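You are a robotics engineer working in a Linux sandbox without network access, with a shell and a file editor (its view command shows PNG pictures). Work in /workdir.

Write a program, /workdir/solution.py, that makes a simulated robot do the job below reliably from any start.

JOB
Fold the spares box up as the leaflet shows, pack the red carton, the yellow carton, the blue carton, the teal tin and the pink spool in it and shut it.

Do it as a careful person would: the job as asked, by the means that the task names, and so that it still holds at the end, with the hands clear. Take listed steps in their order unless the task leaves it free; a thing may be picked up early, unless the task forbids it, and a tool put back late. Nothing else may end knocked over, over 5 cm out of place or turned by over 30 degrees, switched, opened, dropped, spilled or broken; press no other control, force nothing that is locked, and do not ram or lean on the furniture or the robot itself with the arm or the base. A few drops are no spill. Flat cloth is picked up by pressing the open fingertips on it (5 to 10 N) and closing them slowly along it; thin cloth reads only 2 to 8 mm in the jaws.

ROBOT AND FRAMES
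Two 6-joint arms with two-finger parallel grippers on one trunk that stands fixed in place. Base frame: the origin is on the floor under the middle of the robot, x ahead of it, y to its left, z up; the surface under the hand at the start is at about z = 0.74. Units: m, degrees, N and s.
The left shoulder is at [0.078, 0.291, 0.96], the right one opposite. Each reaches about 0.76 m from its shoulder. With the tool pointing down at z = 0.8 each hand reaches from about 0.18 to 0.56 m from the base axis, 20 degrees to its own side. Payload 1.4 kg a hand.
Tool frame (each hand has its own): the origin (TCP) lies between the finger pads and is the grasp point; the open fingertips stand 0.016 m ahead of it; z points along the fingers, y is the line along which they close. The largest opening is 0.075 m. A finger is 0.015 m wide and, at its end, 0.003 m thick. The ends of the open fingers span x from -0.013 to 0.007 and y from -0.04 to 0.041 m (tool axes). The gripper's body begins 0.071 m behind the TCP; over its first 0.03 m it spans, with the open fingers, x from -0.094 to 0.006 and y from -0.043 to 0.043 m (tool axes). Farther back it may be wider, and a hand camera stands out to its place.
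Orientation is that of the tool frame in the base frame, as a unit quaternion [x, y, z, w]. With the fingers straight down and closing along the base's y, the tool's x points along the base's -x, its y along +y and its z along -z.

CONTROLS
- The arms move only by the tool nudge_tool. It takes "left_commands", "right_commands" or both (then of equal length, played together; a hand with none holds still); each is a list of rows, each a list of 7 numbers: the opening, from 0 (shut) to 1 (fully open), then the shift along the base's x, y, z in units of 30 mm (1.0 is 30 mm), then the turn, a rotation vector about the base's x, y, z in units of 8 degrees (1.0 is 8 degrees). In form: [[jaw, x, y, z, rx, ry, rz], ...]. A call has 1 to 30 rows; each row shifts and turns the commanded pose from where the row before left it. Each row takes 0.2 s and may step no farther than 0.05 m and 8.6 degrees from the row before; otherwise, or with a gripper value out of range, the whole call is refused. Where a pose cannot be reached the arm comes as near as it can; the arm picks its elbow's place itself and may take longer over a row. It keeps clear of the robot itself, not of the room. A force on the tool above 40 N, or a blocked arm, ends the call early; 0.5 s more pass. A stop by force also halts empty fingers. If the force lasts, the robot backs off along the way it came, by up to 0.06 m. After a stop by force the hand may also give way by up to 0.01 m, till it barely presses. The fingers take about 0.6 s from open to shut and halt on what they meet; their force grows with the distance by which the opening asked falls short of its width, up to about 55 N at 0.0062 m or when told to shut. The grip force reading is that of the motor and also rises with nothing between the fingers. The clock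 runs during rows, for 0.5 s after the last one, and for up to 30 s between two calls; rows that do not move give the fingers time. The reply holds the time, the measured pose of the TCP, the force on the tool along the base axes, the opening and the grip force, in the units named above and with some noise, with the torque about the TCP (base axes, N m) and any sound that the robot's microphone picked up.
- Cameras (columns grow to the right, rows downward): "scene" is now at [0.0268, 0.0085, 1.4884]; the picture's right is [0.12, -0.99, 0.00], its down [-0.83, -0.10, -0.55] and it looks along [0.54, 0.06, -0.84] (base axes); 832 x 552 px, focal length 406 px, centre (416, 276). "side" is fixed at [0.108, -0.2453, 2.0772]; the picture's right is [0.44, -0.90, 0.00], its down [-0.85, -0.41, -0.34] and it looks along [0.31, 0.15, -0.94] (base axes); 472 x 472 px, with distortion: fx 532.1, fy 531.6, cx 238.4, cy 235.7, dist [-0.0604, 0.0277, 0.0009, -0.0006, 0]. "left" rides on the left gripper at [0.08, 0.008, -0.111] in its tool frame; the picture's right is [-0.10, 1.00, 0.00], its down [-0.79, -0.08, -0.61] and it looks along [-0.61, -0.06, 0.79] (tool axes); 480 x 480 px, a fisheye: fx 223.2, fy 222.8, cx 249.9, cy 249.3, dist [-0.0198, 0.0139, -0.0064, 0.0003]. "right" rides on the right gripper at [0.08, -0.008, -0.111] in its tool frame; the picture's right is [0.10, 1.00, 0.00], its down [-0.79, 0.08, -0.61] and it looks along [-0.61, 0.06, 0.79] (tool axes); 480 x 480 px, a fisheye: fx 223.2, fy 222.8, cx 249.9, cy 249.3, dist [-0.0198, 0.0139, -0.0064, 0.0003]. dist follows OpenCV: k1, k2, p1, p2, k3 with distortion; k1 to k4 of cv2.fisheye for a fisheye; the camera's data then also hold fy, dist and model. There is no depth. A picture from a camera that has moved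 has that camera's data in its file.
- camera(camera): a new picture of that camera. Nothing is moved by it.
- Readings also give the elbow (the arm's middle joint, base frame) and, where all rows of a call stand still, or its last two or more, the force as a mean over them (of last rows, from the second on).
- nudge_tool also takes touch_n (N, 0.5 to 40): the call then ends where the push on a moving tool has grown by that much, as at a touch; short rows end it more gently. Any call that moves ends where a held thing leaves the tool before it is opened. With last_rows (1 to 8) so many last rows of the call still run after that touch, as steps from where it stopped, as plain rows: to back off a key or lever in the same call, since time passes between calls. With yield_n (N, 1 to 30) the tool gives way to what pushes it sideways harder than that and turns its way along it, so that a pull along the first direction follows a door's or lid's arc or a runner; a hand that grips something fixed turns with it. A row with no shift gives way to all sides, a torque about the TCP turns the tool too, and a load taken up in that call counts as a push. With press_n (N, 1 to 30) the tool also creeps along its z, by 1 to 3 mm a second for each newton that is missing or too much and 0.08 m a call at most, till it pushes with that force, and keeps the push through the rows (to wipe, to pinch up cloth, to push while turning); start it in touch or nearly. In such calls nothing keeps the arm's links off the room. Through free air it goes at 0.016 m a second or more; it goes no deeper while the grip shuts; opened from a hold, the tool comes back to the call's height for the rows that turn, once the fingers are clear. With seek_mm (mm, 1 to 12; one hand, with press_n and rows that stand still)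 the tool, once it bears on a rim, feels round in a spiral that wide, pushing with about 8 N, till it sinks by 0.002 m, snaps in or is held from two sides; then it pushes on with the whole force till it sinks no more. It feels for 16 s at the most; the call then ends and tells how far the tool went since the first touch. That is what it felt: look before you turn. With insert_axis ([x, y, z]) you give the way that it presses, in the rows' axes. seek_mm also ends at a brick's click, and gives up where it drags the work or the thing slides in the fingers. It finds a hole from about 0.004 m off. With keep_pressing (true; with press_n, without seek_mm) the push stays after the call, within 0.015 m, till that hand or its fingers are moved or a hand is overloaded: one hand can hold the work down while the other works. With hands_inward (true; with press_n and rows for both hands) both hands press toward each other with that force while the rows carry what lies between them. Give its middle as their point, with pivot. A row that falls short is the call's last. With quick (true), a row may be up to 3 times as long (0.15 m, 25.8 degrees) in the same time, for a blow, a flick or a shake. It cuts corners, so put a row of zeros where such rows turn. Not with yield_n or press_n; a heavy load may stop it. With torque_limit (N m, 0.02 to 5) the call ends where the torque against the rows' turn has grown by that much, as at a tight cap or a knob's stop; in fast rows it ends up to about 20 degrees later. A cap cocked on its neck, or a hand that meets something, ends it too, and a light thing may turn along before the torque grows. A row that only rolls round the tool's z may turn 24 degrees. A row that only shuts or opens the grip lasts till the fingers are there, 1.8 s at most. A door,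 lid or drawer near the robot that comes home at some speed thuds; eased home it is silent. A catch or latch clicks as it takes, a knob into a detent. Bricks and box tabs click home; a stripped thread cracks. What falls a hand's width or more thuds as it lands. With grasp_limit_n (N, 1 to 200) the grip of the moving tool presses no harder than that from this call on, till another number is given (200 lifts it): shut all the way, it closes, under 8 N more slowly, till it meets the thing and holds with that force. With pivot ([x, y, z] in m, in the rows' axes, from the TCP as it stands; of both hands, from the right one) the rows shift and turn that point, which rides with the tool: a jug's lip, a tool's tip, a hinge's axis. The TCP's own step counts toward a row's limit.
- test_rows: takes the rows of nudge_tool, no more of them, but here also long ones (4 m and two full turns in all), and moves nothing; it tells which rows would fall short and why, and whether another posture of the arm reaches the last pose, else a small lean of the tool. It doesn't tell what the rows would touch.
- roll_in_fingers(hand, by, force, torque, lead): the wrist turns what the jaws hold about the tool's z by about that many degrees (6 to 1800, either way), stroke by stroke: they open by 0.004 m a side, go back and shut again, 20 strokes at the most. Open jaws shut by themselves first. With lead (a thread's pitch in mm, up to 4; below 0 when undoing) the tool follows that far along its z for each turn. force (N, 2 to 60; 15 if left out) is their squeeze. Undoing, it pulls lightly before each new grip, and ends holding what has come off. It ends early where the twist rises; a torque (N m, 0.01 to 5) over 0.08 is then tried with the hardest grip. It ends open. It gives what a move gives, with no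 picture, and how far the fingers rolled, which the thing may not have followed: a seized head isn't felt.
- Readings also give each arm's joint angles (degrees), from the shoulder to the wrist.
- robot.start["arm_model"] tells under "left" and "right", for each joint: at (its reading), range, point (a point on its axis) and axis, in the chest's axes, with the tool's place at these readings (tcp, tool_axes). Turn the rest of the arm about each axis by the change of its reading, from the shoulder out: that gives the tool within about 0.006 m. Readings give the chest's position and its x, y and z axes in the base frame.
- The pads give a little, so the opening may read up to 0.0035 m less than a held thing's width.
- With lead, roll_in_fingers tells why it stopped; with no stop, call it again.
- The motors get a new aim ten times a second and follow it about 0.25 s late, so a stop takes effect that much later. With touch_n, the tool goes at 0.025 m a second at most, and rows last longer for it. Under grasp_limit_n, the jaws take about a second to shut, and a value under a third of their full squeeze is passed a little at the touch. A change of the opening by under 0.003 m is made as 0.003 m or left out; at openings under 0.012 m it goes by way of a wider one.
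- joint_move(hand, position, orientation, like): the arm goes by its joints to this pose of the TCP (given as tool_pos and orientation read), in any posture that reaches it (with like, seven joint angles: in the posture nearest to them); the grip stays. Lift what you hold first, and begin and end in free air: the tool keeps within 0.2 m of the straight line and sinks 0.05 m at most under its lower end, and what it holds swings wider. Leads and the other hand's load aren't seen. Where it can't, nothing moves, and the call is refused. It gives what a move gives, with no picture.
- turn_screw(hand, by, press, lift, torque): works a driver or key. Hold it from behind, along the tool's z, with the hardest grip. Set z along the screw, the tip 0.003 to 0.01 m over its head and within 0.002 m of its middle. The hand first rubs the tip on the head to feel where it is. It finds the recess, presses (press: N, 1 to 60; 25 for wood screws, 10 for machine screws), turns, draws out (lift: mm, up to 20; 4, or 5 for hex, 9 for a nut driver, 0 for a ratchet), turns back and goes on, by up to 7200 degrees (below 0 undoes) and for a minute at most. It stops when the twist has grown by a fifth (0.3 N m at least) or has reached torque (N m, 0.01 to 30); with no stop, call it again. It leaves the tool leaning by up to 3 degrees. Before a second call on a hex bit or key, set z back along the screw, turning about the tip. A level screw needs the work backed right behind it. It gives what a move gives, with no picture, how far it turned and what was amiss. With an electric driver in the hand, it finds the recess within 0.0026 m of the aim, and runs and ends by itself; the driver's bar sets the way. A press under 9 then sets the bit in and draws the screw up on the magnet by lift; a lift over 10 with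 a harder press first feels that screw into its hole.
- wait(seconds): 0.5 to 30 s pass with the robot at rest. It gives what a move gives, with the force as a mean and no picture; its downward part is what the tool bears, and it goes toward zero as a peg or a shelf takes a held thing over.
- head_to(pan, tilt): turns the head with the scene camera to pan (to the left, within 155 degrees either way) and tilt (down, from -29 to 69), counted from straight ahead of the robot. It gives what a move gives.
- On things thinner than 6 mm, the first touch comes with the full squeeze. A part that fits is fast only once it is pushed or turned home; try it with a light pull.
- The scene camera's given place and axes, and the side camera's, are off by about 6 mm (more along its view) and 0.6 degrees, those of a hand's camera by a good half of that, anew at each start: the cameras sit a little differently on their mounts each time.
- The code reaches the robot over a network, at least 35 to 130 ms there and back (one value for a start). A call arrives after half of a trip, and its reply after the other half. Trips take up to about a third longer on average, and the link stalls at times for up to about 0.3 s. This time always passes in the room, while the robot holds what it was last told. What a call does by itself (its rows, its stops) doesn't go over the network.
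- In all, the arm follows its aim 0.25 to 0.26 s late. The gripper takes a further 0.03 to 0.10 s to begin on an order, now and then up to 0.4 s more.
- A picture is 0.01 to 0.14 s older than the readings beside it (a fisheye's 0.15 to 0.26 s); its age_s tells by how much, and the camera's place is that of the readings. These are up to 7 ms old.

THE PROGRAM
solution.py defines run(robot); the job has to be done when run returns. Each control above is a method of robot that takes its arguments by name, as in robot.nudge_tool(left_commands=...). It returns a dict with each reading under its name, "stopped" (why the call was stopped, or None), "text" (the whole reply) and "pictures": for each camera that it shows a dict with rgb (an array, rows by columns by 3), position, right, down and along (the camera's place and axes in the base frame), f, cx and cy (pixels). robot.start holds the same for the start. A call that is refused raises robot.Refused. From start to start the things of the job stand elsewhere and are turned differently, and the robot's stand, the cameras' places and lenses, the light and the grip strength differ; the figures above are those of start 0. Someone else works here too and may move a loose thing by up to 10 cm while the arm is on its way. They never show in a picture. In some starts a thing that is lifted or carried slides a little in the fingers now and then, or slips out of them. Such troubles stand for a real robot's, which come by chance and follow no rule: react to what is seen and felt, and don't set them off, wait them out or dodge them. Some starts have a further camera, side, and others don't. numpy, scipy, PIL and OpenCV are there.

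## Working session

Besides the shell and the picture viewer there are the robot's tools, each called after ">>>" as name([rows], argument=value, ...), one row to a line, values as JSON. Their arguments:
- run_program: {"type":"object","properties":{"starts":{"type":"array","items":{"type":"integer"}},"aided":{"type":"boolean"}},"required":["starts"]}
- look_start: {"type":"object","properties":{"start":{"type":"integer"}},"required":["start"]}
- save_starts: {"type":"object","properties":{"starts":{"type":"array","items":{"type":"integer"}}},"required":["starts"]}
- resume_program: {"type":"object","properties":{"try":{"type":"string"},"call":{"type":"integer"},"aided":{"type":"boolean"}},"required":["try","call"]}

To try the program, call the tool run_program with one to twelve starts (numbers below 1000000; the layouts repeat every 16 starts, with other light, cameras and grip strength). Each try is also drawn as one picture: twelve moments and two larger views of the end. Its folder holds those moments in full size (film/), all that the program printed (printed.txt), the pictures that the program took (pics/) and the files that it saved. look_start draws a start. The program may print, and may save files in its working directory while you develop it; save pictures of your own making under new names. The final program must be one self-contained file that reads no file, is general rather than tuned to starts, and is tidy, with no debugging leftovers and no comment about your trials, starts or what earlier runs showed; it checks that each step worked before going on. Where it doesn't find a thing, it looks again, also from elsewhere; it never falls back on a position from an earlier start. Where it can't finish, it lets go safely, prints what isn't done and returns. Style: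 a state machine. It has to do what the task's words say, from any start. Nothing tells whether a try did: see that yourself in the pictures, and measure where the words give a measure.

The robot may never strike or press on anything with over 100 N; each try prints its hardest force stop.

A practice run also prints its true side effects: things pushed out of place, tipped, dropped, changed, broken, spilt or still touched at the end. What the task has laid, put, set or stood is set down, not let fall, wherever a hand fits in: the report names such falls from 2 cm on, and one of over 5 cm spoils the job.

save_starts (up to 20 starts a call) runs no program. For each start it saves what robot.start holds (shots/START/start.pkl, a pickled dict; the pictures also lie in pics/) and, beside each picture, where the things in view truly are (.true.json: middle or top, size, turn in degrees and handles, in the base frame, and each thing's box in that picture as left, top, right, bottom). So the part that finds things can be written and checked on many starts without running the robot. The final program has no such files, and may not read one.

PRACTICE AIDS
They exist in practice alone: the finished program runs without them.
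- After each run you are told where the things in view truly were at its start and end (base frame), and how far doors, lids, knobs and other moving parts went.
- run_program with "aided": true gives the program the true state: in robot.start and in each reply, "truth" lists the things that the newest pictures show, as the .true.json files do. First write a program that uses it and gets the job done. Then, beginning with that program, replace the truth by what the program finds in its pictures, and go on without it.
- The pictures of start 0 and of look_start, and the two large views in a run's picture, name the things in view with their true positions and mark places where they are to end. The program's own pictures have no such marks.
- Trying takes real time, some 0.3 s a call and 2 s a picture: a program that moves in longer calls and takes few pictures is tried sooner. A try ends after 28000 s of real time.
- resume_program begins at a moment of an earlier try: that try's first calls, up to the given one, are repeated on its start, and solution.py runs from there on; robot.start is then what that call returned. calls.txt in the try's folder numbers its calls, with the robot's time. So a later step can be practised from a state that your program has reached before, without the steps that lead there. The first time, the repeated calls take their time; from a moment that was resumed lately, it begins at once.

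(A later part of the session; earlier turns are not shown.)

```bash
cd /workdir && wc -l src/*.py
```

```text
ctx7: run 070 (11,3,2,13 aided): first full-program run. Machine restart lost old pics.
ctx7: sweep slipped off at ~100deg (arm 5.5mm/N, ff overshoot) -> closed-loop trace(). Roll-over jammed (tabs on floor) with tip z=17 -> go down past IW end, lean 7 inside. Planner: random multi-start. dev/ed.py (sub/between edit helpers), dev/fakeall.sh. Dry run 14/16 (7 far wing -> pack-first fallback idea; 14 red carton near deck; 12 blue far).
Run 071 (11,3,2,13): sides+ears OK on all 4; roll-over failed on 3 of 4; 13 got to wings (recover loop 'fell short').
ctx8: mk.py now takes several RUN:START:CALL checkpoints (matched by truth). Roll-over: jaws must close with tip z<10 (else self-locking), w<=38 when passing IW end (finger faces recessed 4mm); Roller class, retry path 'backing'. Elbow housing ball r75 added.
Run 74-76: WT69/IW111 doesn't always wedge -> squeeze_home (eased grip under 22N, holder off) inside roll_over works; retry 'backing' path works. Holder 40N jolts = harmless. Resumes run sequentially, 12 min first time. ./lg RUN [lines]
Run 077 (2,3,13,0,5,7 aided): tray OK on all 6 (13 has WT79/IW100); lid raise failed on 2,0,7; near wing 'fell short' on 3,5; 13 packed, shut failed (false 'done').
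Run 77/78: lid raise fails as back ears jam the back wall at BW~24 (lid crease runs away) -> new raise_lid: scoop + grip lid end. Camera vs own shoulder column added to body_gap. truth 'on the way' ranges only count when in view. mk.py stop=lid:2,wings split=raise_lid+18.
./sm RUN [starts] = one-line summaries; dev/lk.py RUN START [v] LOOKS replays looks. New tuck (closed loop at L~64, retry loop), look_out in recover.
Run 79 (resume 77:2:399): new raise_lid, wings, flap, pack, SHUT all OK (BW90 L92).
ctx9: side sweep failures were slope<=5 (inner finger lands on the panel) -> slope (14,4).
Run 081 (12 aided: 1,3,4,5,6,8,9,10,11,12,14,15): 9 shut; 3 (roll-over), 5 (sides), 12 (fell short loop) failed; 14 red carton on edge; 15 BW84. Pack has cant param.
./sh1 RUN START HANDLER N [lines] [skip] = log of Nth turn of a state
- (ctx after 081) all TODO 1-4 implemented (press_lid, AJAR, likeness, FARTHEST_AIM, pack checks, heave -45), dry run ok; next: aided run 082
   103 src/a_geometry.py
   125 src/b_model.py
    50 src/c_picture.py
   198 src/d_fit.py
   106 src/d_spares.py
   195 src/e_arm.py
   150 src/f_rig.py
   105 src/g_watch.py
   183 src/h_plan.py
   265 src/i_moves.py
   318 src/j_tray.py
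   224 src/k_lid.py
   108 src/l_pack.py
   197 src/m_machine.py
  2327 total
```

```bash
cd /workdir && cat src/j_tray.py
```

```text
# ---------------------------------------------------------------- folding the tray

WALL, FRONT_STRIP = 49.0, 102.5
SIDE_STANDS = {"near side": (10, 50, 35), "far side": (-20, -50, 5)}  # where along a side the right hand lifts; where the left holds
EARS = {"far back ear": (0, 120), "near back ear": (0, 120), "far front ear": (-50, 170), "near front ear": (50, 170)}
SPRUNG, ROLLED, LOCKED = ({"front": front, "top": top, "inner": inner} for front, top, inner in ((52, 54, 62), (90, 78, 102), (90, 87, 93)))


def set_after(peak):
    """The angle to which a crease springs back from a peak."""
    return 0.62 * (min(peak, 161) - 15.5)


def pincher(panel, inset, sign, lean, along, tilt, width, press=22, pull=0, squeeze=0):
    """One fingertip presses the card inside a panel's crease; the other is a width away, toward the panel's edge."""
    axes = turn(panel.axis * tilt) @ upright(wrap(bearing(-sign * panel.outward) - 90), lean * panel.axis)
    place = panel.hinge + along * panel.axis - (inset + 2.7) * panel.outward + Z * (1.5 + 6 * abs(sin(lean)))
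    return Goal(place, axes, width - squeeze, jaw(sign, width + 5.4), -Z * press - panel.outward * pull)


class Lifter:
    """A sloping finger under a panel's edge; called with an angle, it gives the goal that holds the panel there."""

    def __init__(self, name, rest, sign, along, slope, lean):
        panel = PANELS[name]
        self.out, self.rest, self.sign, self.slope = panel.outward, rest, sign, slope
        self.crease = panel.hinge + np.abs(panel.axis) * along
        self.axes = turn(-panel.axis * slope) @ upright(wrap(bearing(sign * self.out) - 90), lean * panel.axis)

    def ray(self, angle):
        return self.out * cos(angle) + Z * sin(angle)

    def underside(self, angle, radius):
        return self.crease + radius * self.ray(angle) - CARD / 2 * self.ray(angle + 90)

    @property
    def start(self):
        return self(self.rest).slack(9 * self.out)


class SideLifter(Lifter):
    LEVER = 0.72 * WALL

    def __call__(self, angle):
        place, edge = self.underside(angle, self.LEVER), self.underside(angle, WALL)
        if angle < 90 - self.slope:
            height = min(self.LEVER, WALL * sin(angle) - min(WALL * sin(self.rest) - 1, 10))
            place = edge - self.ray(90 - self.slope) * (edge[2] - height) / cos(self.slope)
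        wedge = -self.out * np.interp(angle, (30, 55), (9, 6)) + Z * np.interp(angle - self.rest, (0, 10, 38), (0, 4, 1))
        push = self.ray(angle + 90) * np.interp(angle, (135, 145, 165), (6.5, 14, 25))
        strain = np.interp(angle - self.rest, (0, 35), (np.interp(self.rest, (20, 40), (1, 0.2)), 1))
        return Goal(place, self.axes, 45, jaw(self.sign, 45), strain * (wedge + (push - wedge) * np.interp(angle, (55, 90), (0, 1))))


class FrontLifter(Lifter):
    def __call__(self, angle):
        overlap = np.interp(angle, (50, 80), (min(10, FRONT_STRIP * sin(self.rest)), 14))
        place = self.underside(angle, FRONT_STRIP) - overlap * self.ray(max(angle, 90 - self.slope))
        wedge = -self.out * np.interp(angle, (15, 45, 80), (6, 3, 0))
        push = self.ray(angle + 90) * np.interp(angle - self.rest, (0, 15), (0, 2.4))
        return Goal(place, self.axes, 30, jaw(self.sign, 30), wedge + push)


def ear_grip(name, side, ear, flip, pitch, opening=0):
    """A grip from above on the faces of an ear, at some angles of the ear and its side."""
    panel = PANELS[name]
    out = PANELS[panel.parent].outward
    grip = face_grip(panel.hinge, turn(Z * pitch) @ -out, flip, opening)
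    lever, depth = (47, 14) if grip.axes[:, 0] @ panel.outward > 0 else (34, 24)
    return grip.but(out * (149.5 - depth) + panel.outward * lever).moved(panel_frames({panel.parent: side, name: ear})[name])


class Roller:
    """Open jaws astride the front wall: the inner finger rolls the inner wall over, the outer one backs the front wall."""

    def __init__(self, angles, sign, along, slope, lean):
        self.front, self.top, self.begun = angles["front"], angles["top"], angles["top"] + angles["inner"]
        self.sign, self.along, self.slope, self.axes = sign, along, slope, upright(90 - 90 * sign, -lean * X)

    def tipping(self, front, curl):
        """The inner finger pushes the inner wall, which is curled over by some angle, near to its crease."""
        top = min(90, self.top + 0.8 * (curl - self.begun))
        inner = panel_frames({"front": front, "top": top, "inner": curl - top})["inner"]
        place = apply(inner, (self.along, 159, 0)) if front + curl >= 100 else apply(inner, (self.along, 194, 0)) + (0, 6, -35)
        inward, down = (np.interp(curl - self.begun, (0, 10, 25, 70), values) for values in ((0, 4, 5, 1), (0, 1, 9, 15)))
        width = np.interp(curl, (55, 85), (44, 30))
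        return Goal(place, turn(-X * self.slope) @ self.axes, width, jaw(-self.sign, width + 5.4), (0, -inward, -down))

    def backing(self, front, tilt, push, width=38):
        """The outer finger pushes the front wall itself."""
        goal = Goal((self.along, 93, 41), turn(-X * tilt) @ self.axes, width, jaw(self.sign, width), -push * Y)
        return goal.moved(about(PANELS["front"].hinge, X * (front - 90)))

    def inside(self, height, width, press, inward=7):
        """The inner finger is down in the tray, leaning inward."""
        return Goal((self.along, 93 - width + 42 * sin(inward), height), turn(X * inward) @ self.axes, width,
                    jaw(-self.sign, width), (0, -3, -press))

    def over(self):
        """The way by which the front wall comes upright and the inner wall level."""
        if self.begun > 60:
            way = [self.backing(front, 17, push) for front, push in np.linspace((self.front, 0), (90, 6), 6)]
            wide, narrow = (self.backing(90, 33, 4, width).but(Z * 4) for width in (30, 15))
            return [way[0].back(40), way[0].but(Y * 8), *way, wide, narrow, narrow.but(force=(0, -4, -20))]
        return ([self.tipping(self.front, self.begun)]
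                + [self.tipping(front, self.begun + 10) for front in np.linspace(self.front, 88, 7)[3:]]
                + [self.tipping(90, max(curl, self.begun + 10)) for curl in (40, 55, 70, 85)]
                + [self.tipping(front, 110).but(force=(0, out, -22)) for front, out in ((90, 0), (86, 3), (90, -1))])


class Tray(Hands):
    """The leaflet's folds up to the locked front wall."""

    def pinch(self, name, length, inset, tilt):
        """Bends a flat panel up a little by a grip between its edge and the card behind its crease.

        Returns how far the hand had tilted when it last had the edge.
        """
        panel, arm, rest = PANELS[name], self.arms["right"], max(0, self.angles[name])
        span = inset + length * cos(rest) + 1.5 * sin(rest)
        level = -atan(CARD, span) - 0.7 if rest < 12 else 0

        def make(*values):
            goals = [pincher(panel, inset, *values, level, OPEN), pincher(panel, inset, *values, tilt, 35)]
            return {"right": goals, "on table": [goals[0].place + span * panel.outward]}
        values = self.arrange(make, [(0, 9), (0, 10)], SIGNS, [name])

        def at(*state, **more):
            return pincher(panel, inset, *values, *state, **more)
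        start = at(level, span + 12).slack(-5 * panel.outward)
        ready = start.but(Z * (9 + length * sin(rest)))
        self.travel("right", start)
        self.go("right", ready, speed=70, rest=2)
        self.confirm("right")
        shift = self.settle("right", ready) * (1, 1, 0) - 1.5 * Z
        self.go("right", start.but(shift), at(level, span).slack(shift), at(level, span), speed=30)
        self.go("right", at(level, span, pull=2, squeeze=8), rest=6, grasp_limit_n=12)
        held = 0
        for angle in [*range(4, tilt - 3, 7), tilt]:
            self.go("right", at(angle, arm.width - 1, pull=3, squeeze=7), grasp_limit_n=13 + angle / 70)
            if arm.grip < 2.5:
                break
            held = angle
        self.go("right", at(0.6 * angle, OPEN, press=16), speed=50, rest=1, grasp_limit_n=FULL_GRIP)
        self.go("right", at(0.4 * angle, OPEN).slack(), at(0, OPEN).slack(Z * 70), speed=70, rest=1)
        return held

    def heave(self, hand, lifter, holder, peak):
        """Pushes a panel over to a peak angle and lets it spring back, while the other hand holds the card down."""
        start = lifter.start
        self.hold_down(other(hand), holder)
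        self.travel(hand, start)
        self.go(hand, start.but(Z * 15), speed=60, rest=2)
        self.confirm(hand)
        self.go(hand, start.but(Z * 15), start.but(Z * 6))
        level = Z * (self.feel_table(hand, start.but(-Z * start.place[2])) if start.place[2] < 5 else 0)

        def at(angle, effort=1.0):
            goal = lifter(angle)
            return goal.but(level * np.interp(angle, (60, 120), (1, 0.5)), force=effort * goal.force)
        angles = np.arange(peak, lifter.rest + 4, -12)[::-1]
        self.go(hand, start.but(level), at(lifter.rest, 0), at(lifter.rest), rest=1)
        self.go(hand, *map(at, np.linspace(lifter.rest, max(lifter.rest + 4, 28), 4)), speed=35)
        if self.off(hand, self.here(hand)) @ lifter.out < -45:
            raise Trouble("the finger hasn't got under the card")
        shift = self.trace(hand, map(at, angles[(angles > 32) & (angles < 138)]))
        self.go(hand, *(at(angle).but(shift) for angle in np.linspace(min(peak, 138), peak, 4)), speed=35, rest=2)
        self.go(hand, *map(at, np.linspace(peak, set_after(peak) - 15, 6), (0.8, 0.6, 0.4, 0.2, 0, 0)), speed=60)

    def start_side(self, name):
        self.expect({name: 9})
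        held = self.pinch(name, WALL, 8, 25)
        self.review("right")
        return held > 15 or self.angles[name] > 5

    def sweep_side(self, name):
        rest, (along, hold_u, hold_v), peak = max(self.angles[name], 5), SIDE_STANDS[name], 166

        def both(hand, sign, aside, slope, lean, u, v, yaw, holder_lean):
            mirror = 1 if hand == "right" else -1
            lifter = SideLifter(name, rest, sign, mirror * along + aside, slope, lean)
            return hand, lifter, presser(hold_u + u, mirror * hold_v + aside + v, mirror * yaw, holder_lean, 4 * lifter.out - 22 * Z)

        def make(*values):
            hand, lifter, holder = both(*values)
            return {hand: [lifter.start, lifter(rest), lifter(90), lifter(peak), lifter(80).slack(Z * 45)], other(hand): [holder],
                    "on table": [lifter.start.place]}
        hand, lifter, holder = both(*self.arrange(
            make, [(0, 25), (14, 4), (0, 15), (0, 25), (0, 25), (-50, 40), (15, 20)], product(HANDS, (1, -1)), [name]))
        self.expect({name: 91, **dict.fromkeys(family([name]) - {name}, -41)},
                    *({name: angle, **dict.fromkeys(family([name]) - {name}, 0)} for angle in (30, 50, 70)))
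        self.heave(hand, lifter, holder, peak)
        self.review(hand)

    def fold_ear(self, name):
        side, rest, (u, v) = PANELS[name].parent, self.angles[name], EARS[name]

        def grips(flip, pitch, angles, opening=0):
            return [ear_grip(name, np.interp(angle - rest, (0, 40), (self.angles[side], 89)), angle, flip, pitch, opening)
                    for angle in angles]

        def make(flip, whole, part, pitch, *hold):
            goals = grips(flip, pitch, np.linspace(rest, 163 if whole else part, 5), 20)
            return {"right": goals + [goal.but(Z * 36) for goal in goals[:3:2]], "left": [presser(*hold, -16 * Z)],
                    "toll": 0 if whole else 2.5}
        flip, whole, part, pitch, *hold = self.arrange(
            make, [(70, 10), (2, 9), (u, 25), (v, 12), (-45, 40), (15, 20)], product((1, -1), {True, rest > 12}), [side])
        peak = 163 if whole else part
        self.hold_down("left", presser(*hold, -16 * Z))
        start, end = grips(flip, pitch, (rest, set_after(peak - 5)), 36)
        self.fly("right", start.back(38))
        self.confirm("right")
        self.expect({name: set_after(peak - 8), side: self.angles[side]}, {name: set_after(peak - 24)})
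        self.go("right", start.back(38), start, speed=70)
        self.close_on_card("right", start)
        self.go("right", *grips(flip, pitch, np.linspace(rest, peak, 12)), speed=90, rest=2)
        self.go("right", *grips(flip, pitch, np.linspace(peak, set_after(peak - 5), 6)), speed=90)
        self.leave_card("right")
        self.review("right")

    def front_slope(self):
        """The angle at which the end of the front wall's strip stands from its foot."""
        _, out, up = apply(panel_frames(self.angles)["inner"], (0, 194, 1.5)) - PANELS["front"].hinge
        return atan(up, out)

    def start_front(self):
        self.expect({"inner": 12})
        held = self.pinch("inner", 46.5, 5, 40)
        self.review("right")
        return held > 20 or self.angles["inner"] > 7

    def lift_front(self):
        rest, peak = max(self.front_slope(), 4), 98

        def both(sign, along, slope, lean, *hold):
            return FrontLifter("front", rest, sign, along, slope, lean), presser(*hold, 4 * Y - 20 * Z)

        def make(*values):
            lifter, holder = both(*values)
            return {"left": [lifter.start, lifter(rest), lifter(50), lifter(peak)], "right": [holder]}
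        values = self.arrange(make, [(0, 12), (18, 6), (0, 8), (0, 25), (-30, 25), (45, 40), (20, 20)], SIGNS, ["front"])
        self.expect({"front": set_after(peak - 15), "inner": self.angles["inner"]})
        self.heave("left", *both(*values), peak)
        self.go("left", self.here("left").but(Y * 15), speed=60)
        self.review("left")

    def roll_over(self):
        """Rolls the inner wall over the ears.

        A hard push close to the wall's top sets the crease there. The jaws then close at the inner wall's very foot,
        as higher up they would wedge it on the floor.
        """
        def both(sign, along, slope, lean, *hold):
            return Roller(self.angles, sign, along, slope, lean), presser(*hold, 4.5 * Y - 19 * Z)

        def make(*values):
            roller, holder = both(*values)
            over = roller.over()
            return {"left": [over[0].but((0, 12, 30)), *over[::3], roller.inside(5, 34, 8), roller.inside(6, 14, 2)], "right": [holder]}
        roller, holder = both(*self.arrange(
            make, [(0, 12), (0, 4), (0, 15), (0, 25), (-50, 25), (45, 40), (20, 20)], SIGNS, ["front"]))
        over, inside = roller.over(), roller.inside
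        self.hold_down("right", holder)
        self.travel("left", over[0].slack(Y * 12))
        self.confirm("left")
        self.expect(ROLLED, SPRUNG, {**SPRUNG, "inner": 25}, {**SPRUNG, "top": 20, "inner": 20})
        self.go("left", over[0].slack(Y * 12), *over[:5], speed=50)
        self.go("left", *over[5:], speed=30)
        self.go("left", inside(38, 23, 18, 0), speed=35, rest=1)
        self.go("left", inside(28, 28, 7, 0), inside(14, 34, 6, 0), speed=35)
        for height, width in ((7, 35), (4, 37), (2, 39)):
            self.sink("left", inside(height, width, 6))
            self.go("left", inside(height + 1, 26, 3), inside(height + 1, 13, 2), speed=25, rest=2)
            if self.arms["left"].width < 16:
                break
        shut = inside(8, 10, 3).but(opening=12, anchor=jaw(-roller.sign, 10), force=-3 * Z)
        self.go_both(shut, holder.slack(Z * 12), speed=60)
        self.park("right")
        self.squeeze_home("left", shut)

    def squeeze_home(self, hand, grip):
        """Squeezes the foot of the inner wall home, then eases the grip under a push, so that the tabs sink into their slots."""
        self.go(hand, grip.but(opening=0, force=-8 * Z), speed=30, rest=5)
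        self.go(hand, grip.but(opening=0, force=-22 * Z), speed=30, rest=2)
        for squeeze in (20, 13, 8):
            if self.rig.clicks < 2:
                self.go(hand, grip.but(-4 * Z, opening=0, force=-22 * Z), rest=4, grasp_limit_n=squeeze)
        self.go(hand, grip.slack(opening=30), rest=2)
        self.review(hand)

    def seat_tabs(self):
        def grip(yaw, lean, slope, v, z, opening):
            return Goal((0, v, z), turn(X * slope) @ upright(yaw, -lean * X), opening)

        def make(hand, *posture):
            return {hand: [grip(*posture, 0, 78, 12, 60), grip(*posture, 7, 91, 8, 0).but(force=-22 * Z)]}
        hand, *posture = self.arrange(make, [(8, 8)], product(HANDS, (0, 180)), ["front", "near front ear", "far front ear"])
        self.travel(hand, grip(*posture, 0, 78, 60, 60))
        self.confirm(hand)
        self.expect(ROLLED, SPRUNG)
        self.go(hand, grip(*posture, 0, 78, 60, 60), grip(*posture, 3, 78, 12, 60), speed=50, rest=1)
        self.go(hand, grip(*posture, 7, 90, 12, 12), speed=30)
        self.squeeze_home(hand, grip(*posture, 7, 91, 12, 0))

    def press_tabs(self):
        def tip(yaw, lean):
            return Goal((0, 87, 53), upright(yaw, -lean * X))
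        hand, *posture = self.arrange(lambda hand, *posture: {hand: [tip(*posture).but(force=-20 * Z)]},
                                      [(8, 8)], product(HANDS, (90, -90)), ["front"])
        self.travel(hand, tip(*posture).but(opening=30))
        self.confirm(hand)
        goal = tip(*posture).but(self.settle(hand, tip(*posture).but(Z * 12)))
        self.expect(LOCKED, SPRUNG)
        self.go(hand, goal, goal.but(force=-21 * Z), rest=3)
        self.go(hand, goal, goal.but(Z * 30, opening=60), speed=70)
        self.review(hand)
```

```bash
cd /workdir && cat src/i_moves.py src/m_machine.py
```

```text
# ---------------------------------------------------------------- moves that many steps share

SIGNS = ((1,), (-1,))
WORK_SPOT = vec(410, -160)  # where both hands reach the box best


def face_grip(point, heading, flip, opening=0):
    """A grip on a flat panel's two faces, with the fingers pointing along heading."""
    return Goal(point, np.array([np.cross(flip * Z, heading), flip * Z, heading]).T, opening)


def presser(u, v, yaw, lean, force):
    """Open fingers that press the card on the table."""
    return Goal((u, v, CARD), upright(yaw, -lean * vec(cos(yaw), sin(yaw))), 60, force=force)


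class Hands(Planner):
    """Moves of the hands, with goals in the box frame."""

    def __init__(self, robot):
        super().__init__(robot)
        self.guesses = [{}]

    def here(self, hand):
        return self.arms[hand].goal.moved(inverse(self.box))

    def off(self, hand, goal):
        """How far a hand is read to be from a goal."""
        return apply(inverse(self.box), self.arms[hand].at(goal.anchor)) - goal.place

    def go(self, hand, *goals, speed=40, rest=0, **options):
        self.rig.move({hand: [goal.moved(self.box) for goal in goals]}, speed, rest, **options)

    def go_both(self, left, right, speed, rest=0):
        self.rig.move({"left": [left.moved(self.box)], "right": [right.moved(self.box)]}, speed, rest)

    def fly(self, hand, goal):
        self.rig.move({hand: self.route(hand, goal.moved(self.box))}, 160, rest=1, free=True, grasp_limit_n=FULL_GRIP)

    def rise(self, hand):
        start = self.here(hand).slack()
        clear = self.above(hand, start)
        if clear.place[2] > start.place[2]:
            with suppress(Shortfall):
                self.go(hand, start, clear, speed=90)

    def headroom(self, hand):
        return self.leeway(hand, self.above(hand, self.here(hand)))

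    def travel(self, hand, goal):
        """Takes a hand to just over a goal, and returns that place."""
        self.rise(hand)
        self.fly(hand, self.above(hand, goal))
        return self.here(hand)

    def withdraw(self, hand):
        """Takes a hand's push away, opens it and draws it back along its fingers."""
        arm = self.arms[hand]
        eased = Goal(arm.at(), arm.tool[:3, :3], arm.goal.opening).moved(inverse(self.box))
        opened = eased.but(opening=min(arm.width + 14, OPEN))
        way = [goal for goal in map(opened.back, (12, 24, 36)) if room(arm.posture(goal.moved(self.box))) > 2]
        self.go(hand, eased, opened, rest=2)
        if way and self.leeway(hand, opened) < 0:
            self.go(hand, *way)

    def is_parked(self, hand):
        return np.linalg.norm(self.arms[hand].at() - PARKED[hand].place) < 50

    def park(self, *hands):
        for hand in sorted(hands, key=self.headroom, reverse=True):
            if not self.is_parked(hand):
                self.rise(hand)
                self.fly(hand, PARKED[hand].moved(inverse(self.box)))

    def look_out(self, u, v):
        """Takes the left hand to where its camera has a view from over a place."""
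        def make(yaw, lean, *place):
            return {"left": [Goal(place, stance(yaw, lean), OPEN)]}
        goal, = make(*self.choose(make, [(-45, 40), (20, 15), (u, 30), (v, 30), (130, 10)]).values)["left"]
        self.travel("left", goal)

    def confirm(self, hand, *names):
        """A last look from near by before a hand closes in."""
        before, held = self.box, not self.is_parked(other(hand))
        self.look([self.view(hand)], [{name: self.angles[name] for name in names}], 2.5 if held else 5, held)
        if self.moved_by(before) > 20:
            raise Trouble("the box has been moved")

    def moved_by(self, before):
        return np.linalg.norm(apply(self.box - before, RIMS[0]), axis=1).max()

    def expect(self, outcome, *mishaps):
        """Notes how some creases may stand after the next move: as meant, anywhere short of that, or as after a mishap."""
        count = 2 + int(max(abs(angle - self.angles[name]) for name, angle in outcome.items()) / 22)
        self.guesses = [{name: angle + share * (self.angles[name] - angle) for name, angle in outcome.items()}
                        for share in np.linspace(0, 1, count)] + [{**outcome, **mishap} for mishap in mishaps]

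    def review(self, *hands, slack=5):
        """Takes both hands away and sees what a move has done; a hand that is named has a look on its way."""
        views = []
        for hand in hands:
            self.rise(hand)
            if self.headroom(other(hand)) > -10:
                with suppress(Cramped, Shortfall):
                    self.park(other(hand))
            views.append(self.view(hand))
        self.park(*HANDS)
        self.look(views, self.guesses, slack)
        self.guesses = [{}]

    def settle(self, hand, goal):
        """Brings a hand in free air right to a goal; returns the shift that this took."""
        shift = np.zeros(3)
        for _ in range(3):
            self.go(hand, goal.but(shift), speed=70, rest=1)
            miss = self.off(hand, goal)
            if np.linalg.norm(miss) < 1.5:
                break
            shift -= 0.8 * miss
        return shift

    def trace(self, hand, goals):
        """Leads a hand through goals, each time making up for what it missed the last one by; returns that shift."""
        shift = np.zeros(3)
        for goal in goals:
            self.go(hand, goal.but(shift), speed=35)
            shift = np.clip(shift - 0.6 * self.off(hand, goal), -20, 20)
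        return shift

    def sink(self, hand, goal):
        """Takes a hand down to a goal, pushing the harder the more it is held back."""
        depth = 0
        for _ in range(3):
            self.go(hand, goal.but(-Z * depth), speed=35, rest=1)
            if self.off(hand, goal)[2] < 3:
                break
            depth = min(depth + 1.5 * self.off(hand, goal)[2], 20)

    def feel_table(self, hand, goal):
        """Lowers a hand on to a goal on the table; returns how high it then reads."""
        for depth in (3, 7, 11):
            self.go(hand, goal.slack(-Z * depth), speed=30, rest=1)
            if self.off(hand, goal)[2] + depth > 2.8:
                break
        return self.off(hand, goal)[2]

    def hold_down(self, hand, goal):
        self.travel(hand, goal)
        self.confirm(hand)
        self.go(hand, goal.slack(Z * 8), speed=80)
        self.go(hand, goal.slack(-Z * 1.5), goal, speed=30)

    def wall_grip(self, wall, flip, along, lean):
        panel = PANELS[wall]
        point = panel.hinge + 20 * panel.outward + along * np.abs(panel.axis) + Z * 3.5 * (wall == "front")
        grip = face_grip(point, -panel.outward, flip, 40)
        return grip.but(axes=grip.axes @ turn(-Y * lean)).moved(panel_frames({wall: 90})[wall])

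    def take_wall(self, hand, grip):
        over = self.travel(hand, grip)
        self.confirm(hand)
        self.go(hand, over, grip, speed=60)
        self.close_on_card(hand, grip)

    def close_on_card(self, hand, grip):
        self.go(hand, grip.but(opening=0), rest=4, grasp_limit_n=40)
        if self.arms[hand].width > 12:
            self.go(hand, grip.but(opening=0), rest=4)
        if not 0.8 < self.arms[hand].width < 12:
            raise Trouble(f"the {hand} hand hasn't closed on the card")

    def leave_card(self, hand, distance=36):
        opened = self.here(hand).slack(opening=24)
        self.go(hand, opened, rest=2, grasp_limit_n=FULL_GRIP)
        self.go(hand, opened.back(distance), speed=50, rest=1)

    def leave_wall(self, hand):
        self.go(hand, self.here(hand).slack(opening=36), rest=2, grasp_limit_n=FULL_GRIP)
        self.rise(hand)

    def walls(self):
        """The walls by which the box can be held."""
        return [wall for wall in ("near side", "far side", "front") if self.angles[wall] > 78]

    def carry(self, target):
        """Slides and turns the box by one of its walls."""
        hand, *values = self.choose(
            lambda hand, *values: {hand: [self.wall_grip(*values)]}, [(0, 32), (8, 15)],
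            product(HANDS, self.walls(), (1, -1)), also_at=[target]).values
        self.take_wall(hand, self.wall_grip(*values))
        grip = self.here(hand).but(force=-Z)
        try:
            self.rig.move({hand: [grip.moved(box) for box in slide(self.box, target, 4)]}, 60, rest=1)
        finally:
            moved = self.arms[hand].tool @ inverse(grip.tool)
            self.box = pose(turn(Z * bearing(moved[:3, 0])), (*moved[:2, 3], TABLE_Z))
        self.leave_wall(hand)
        return hand

    def drag(self, target):
        """Slides the flat blank under pressing fingers."""
        shift = apply(inverse(self.box), target[:3, 3])
        press = presser(*self.choose(lambda *values: {"right": [presser(*values, -14 * Z)]},
                                     [(0, 25), (-30, 25), (0, 60), (0, 15)], also_at=[target]).values, -14 * Z)
        self.hold_down("right", press)
        self.go("right", press.but(1.15 * shift, force=press.force + 5.6 * unit(shift)), speed=60, rest=2)
        self.box = target
        return "right"

    def arrange(self, make, values, options=((),), moving=(), tolerance=10):
        """Plans a step, and first moves the box if the hands can then do it better. Returns the plan's values."""
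        options = list(options)
        plan = self.choose(make, values, options, moving)
        for gain in (3, 6, 12):
            if plan.cost < gain:
                break
            (x, y), yaw = (self.box[:2, 3] + WORK_SPOT) / 2, bearing(self.box[:3, 0])
            better = self.choose(make, values, options, moving, [(x, 80), (y, 80), (yaw / 2, 30) if self.walls() else (yaw, 0.01)])
            if better.cost > 0.85 * plan.cost - gain or better.fault > tolerance:
                break
            self.review(self.carry(better.box) if self.walls() else self.drag(better.box), slack=14)
            if self.packed:
                self.find_spares()
            plan = self.choose(make, values, options, moving, hint=better)
        if plan.fault > tolerance:
            raise Cramped("the hands find no room for the next step")
        return plan.values

    def viewpoints(self, hand, count, seed):
        """Well spread poses from which a hand's camera sees the flat blank."""
        arm, random, found = self.arms[hand], np.random.default_rng(seed), []
        for _ in range(1500):
            v = random.uniform(-40, 190) if hand == "left" else random.uniform(-300, 110)
            place = apply(self.box, (random.uniform(-90, 80), v, random.uniform(55, 110)))
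            yaw = bearing(place - arm.base) + random.uniform(-50, 50)
            goal = Goal(place, stance(yaw, random.uniform(0, 42), random.uniform(-75, 75)), OPEN)
            if self.leeway(hand, goal.moved(inverse(self.box))) > 20:
                found.append((arm.posture(goal), goal.moved(inverse(self.box))))
            if len(found) == 60:
                break
        chosen = found[:1]
        while len(chosen) < min(count, len(found)):
            chosen.append(max(found, key=lambda a: min(np.linalg.norm((a[0] - b[0]) * [2, 1, 1, 1, 2, 0.7]) for b in chosen)))
        return [goal for _, goal in sorted(chosen, key=lambda a: a[0][5])]

    def calibrate(self, hand, seed):
        """Finds an arm's errors from its camera's views of the flat blank; tells whether the views agree."""
        arm, views, pictures = self.arms[hand], [], []
        for goal in self.viewpoints(hand, 12, seed):
            if self.leeway(hand, goal) < 0:
                continue
            self.rig.move({hand: self.route(hand, goal.moved(self.box))}, 160, rest=2, free=True)
            pictures.append(self.rig.picture(hand))
            camera, tip = inverse(self.box) @ arm.camera, apply(inverse(self.box), arm.at())
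            fit = Fit(pictures[-1:], lambda x: ([about(tip, x[:3], x[3:]) @ camera], {}), [3, 3, 3, 12, 12, 8],
                      passes=((55, 1.0), (25, 0.4), (6, 0), (4, 0)))
            if fit.share > 0.7 and fit.matched > 40:
                views.append((arm.joints, self.box @ fit.cameras[0]))
                if len(views) == 2:
                    arm.calibrate(views, find_fingers(pictures, arm.nominal_mount))
        misfit = arm.calibrate(views, find_fingers(pictures, arm.nominal_mount)) if views else np.inf
        self.park(hand)
        return len(views) >= 8 and misfit < 2.5


# ---------------------------------------------------------------- the state machine

class State(Enum):
    """The states, the job's own in their order, each with its purpose and how many turns it may take."""
    SURVEY = "finding the flat box", 4
    CALIBRATE = "calibrating the arms", 7
    SIDES = "raising the sides", 18
    EARS = "folding the ears in", 22
    FRONT_WALL = "raising the front wall", 12
    ROLL_OVER = "rolling the inner wall over", 9
    TABS = "locking the tabs", 9
    LID = "raising the lid", 7
    WINGS = "folding the wings", 18
    FLAP = "folding the flap", 12
    PACK = "packing the spares", 30
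    SHUT = "shutting the lid", 10
    RECOVER = "getting the hands clear", 4
    DONE = "done", 0
    GIVEN_UP = "given up", 0

    def __init__(self, purpose, turns):
        self.purpose, self.turns = purpose, turns


class Job(Packer):
    """Each state checks whether its part is done and then hands on; else it makes one attempt and comes round again."""

    def __init__(self, robot):
        super().__init__(robot)
        self.stage, self.calibrated, self.turns, self.attempts = State.SURVEY, set(), Counter(), Counter()

    def run(self):
        handlers = {
            State.SURVEY: self.survey, State.CALIBRATE: self.calibrate_arms, State.SIDES: self.sides, State.EARS: self.ears,
            State.FRONT_WALL: self.front_wall, State.ROLL_OVER: self.inner_wall, State.TABS: self.tabs, State.LID: self.lid,
            State.WINGS: self.wings, State.FLAP: self.flap, State.PACK: self.pack, State.SHUT: self.shut, State.RECOVER: self.recover}
        state = self.stage
        while state in handlers:
            self.turns[state] += 1
            if state not in (State.RECOVER, self.stage):
                self.rig.shortfalls = 0
            if state is not State.RECOVER:
                self.stage, self.turns[State.RECOVER] = state, 0
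            try:
                state = handlers[state]() if self.turns[state] <= state.turns else State.GIVEN_UP
            except (Trouble, ValueError) as trouble:
                print(f"Trouble while {state.purpose}: {trouble}")
                state = State.RECOVER
        if state is State.DONE:
            print("The box is folded, packed and shut.")
        else:
            self.give_up()

    def survey(self):
        self.rig.move({hand: [goal] for hand, goal in PARKED.items()}, 150, free=True)
        self.find_flat_box()
        self.find_spares()
        return State.CALIBRATE

    def calibrate_arms(self):
        hand = next((hand for hand in HANDS if hand not in self.calibrated), None)
        if hand is None:
            return State.SIDES
        self.attempts[hand] += 1
        before, agreed = self.box, self.calibrate(hand, self.attempts[hand])
        self.look()
        if agreed and self.moved_by(before) < 5:
            self.calibrated.add(hand)
        else:
            self.arms[hand].errors *= 0
        return State.CALIBRATE

    def sides(self):
        order = ("near side", "far side") if self.box[0, 3] > 405 else ("far side", "near side")
        name = next((name for name in order if self.angles[name] < 85), None)
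        if name is None:
            return State.EARS
        if self.angles[name] > 15 or self.start_side(name):
            self.sweep_side(name)
        return State.SIDES

    def ears(self):
        name = next((name for name in EARS if self.angles[name] < 81), None)
        if name is None:
            return State.FRONT_WALL
        self.fold_ear(name)
        return State.EARS

    def front_wall(self):
        if self.angles["front"] > 28:
            return State.ROLL_OVER
        if self.front_slope() > 10 or self.start_front():
            self.lift_front()
        return State.FRONT_WALL

    def inner_wall(self):
        if self.is_rolled():
            return State.TABS
        self.roll_over()
        return State.ROLL_OVER

    def is_rolled(self):
        return self.angles["front"] > 78 and self.angles["top"] + self.angles["inner"] > 150

    def tabs(self):
        if self.is_rolled():
            self.press_tabs()
        if not self.is_rolled():
            return State.ROLL_OVER
        if self.rig.clicks >= 2:
            self.angles.update(LOCKED)
            return State.LID
        self.seat_tabs()
        return State.TABS

    def lid(self):
        if self.angles["back"] > 22 and self.elevation() > 28:
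            return State.WINGS
        self.raise_lid()
        return State.LID

    def splayed_wing(self):
        """A wing that stands out too far; the more folds of it have fallen short, the less is asked."""
        return next((name for name in WINGS if self.angles[name] < np.clip(87 - 4 * self.attempts[name], 75, 83)), None)

    def wings(self):
        name = self.splayed_wing()
        if name is None:
            return State.FLAP
        try:
            self.fold_wing(name)
        except Cramped:
            if self.packed:
                raise
            return State.PACK  # with the spares out of the way there is more room
        self.attempts[name] += 72 < self.angles[name] < 83
        return State.WINGS

    def flap(self):
        if self.angles["flap"] > 65:
            return State.PACK
        self.fold_flap(141 + 5 * min(self.attempts["flap"], 3))
        self.attempts["flap"] += self.angles["flap"] > 50
        return State.FLAP

    def pack(self):
        self.find_spares()
        for name in SPARES:
            if name not in self.spares:
                self.search_spare(name)
            if name in self.packed and not self.is_inside(name):
                self.packed.remove(name)
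            if name not in self.packed:
                self.pack_spare(name)
                return State.PACK
        return State.SHUT if self.angles["flap"] > 65 else State.WINGS

    def shut(self):
        if self.is_tucked() and self.angles["back"] > 83 and self.elevation() > 173 and self.likeness > 0.8:
            self.find_spares()
            if not any(seen.match > 0.5 for seen in self.spares.values()):
                return State.DONE
            self.guesses = AJAR
            raise Trouble("spares are still to be seen")
        if self.splayed_wing():
            return State.WINGS
        self.shut_lid()
        return State.SHUT

    def recover(self):
        if self.box is not None:
            self.let_go()
            if len(self.calibrated) == len(HANDS):
                self.look_out(0, 170)
            self.review(*(hand for hand in HANDS if not self.is_parked(hand)), slack=12)
        return self.stage

    def let_go(self):
        """Frees both hands as far as it can be done."""
        if self.rig.carrying:
            with suppress(Trouble):
                self.put_back()
        for hand in sorted(HANDS[::-1], key=lambda hand: self.headroom(hand) < -10):
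            for move in (self.withdraw, self.park):
                with suppress(Trouble):
                    if not self.is_parked(hand):
                        move(hand)

    def give_up(self):
        if self.box is not None:
            self.let_go()
        states, first = list(State), State.WINGS if self.stage is State.PACK and self.angles["flap"] <= 65 else self.stage
        print("Not done:", ", ".join(state.purpose for state in states[states.index(first):states.index(State.RECOVER)]))


def run(robot):
    Job(robot).run()
```

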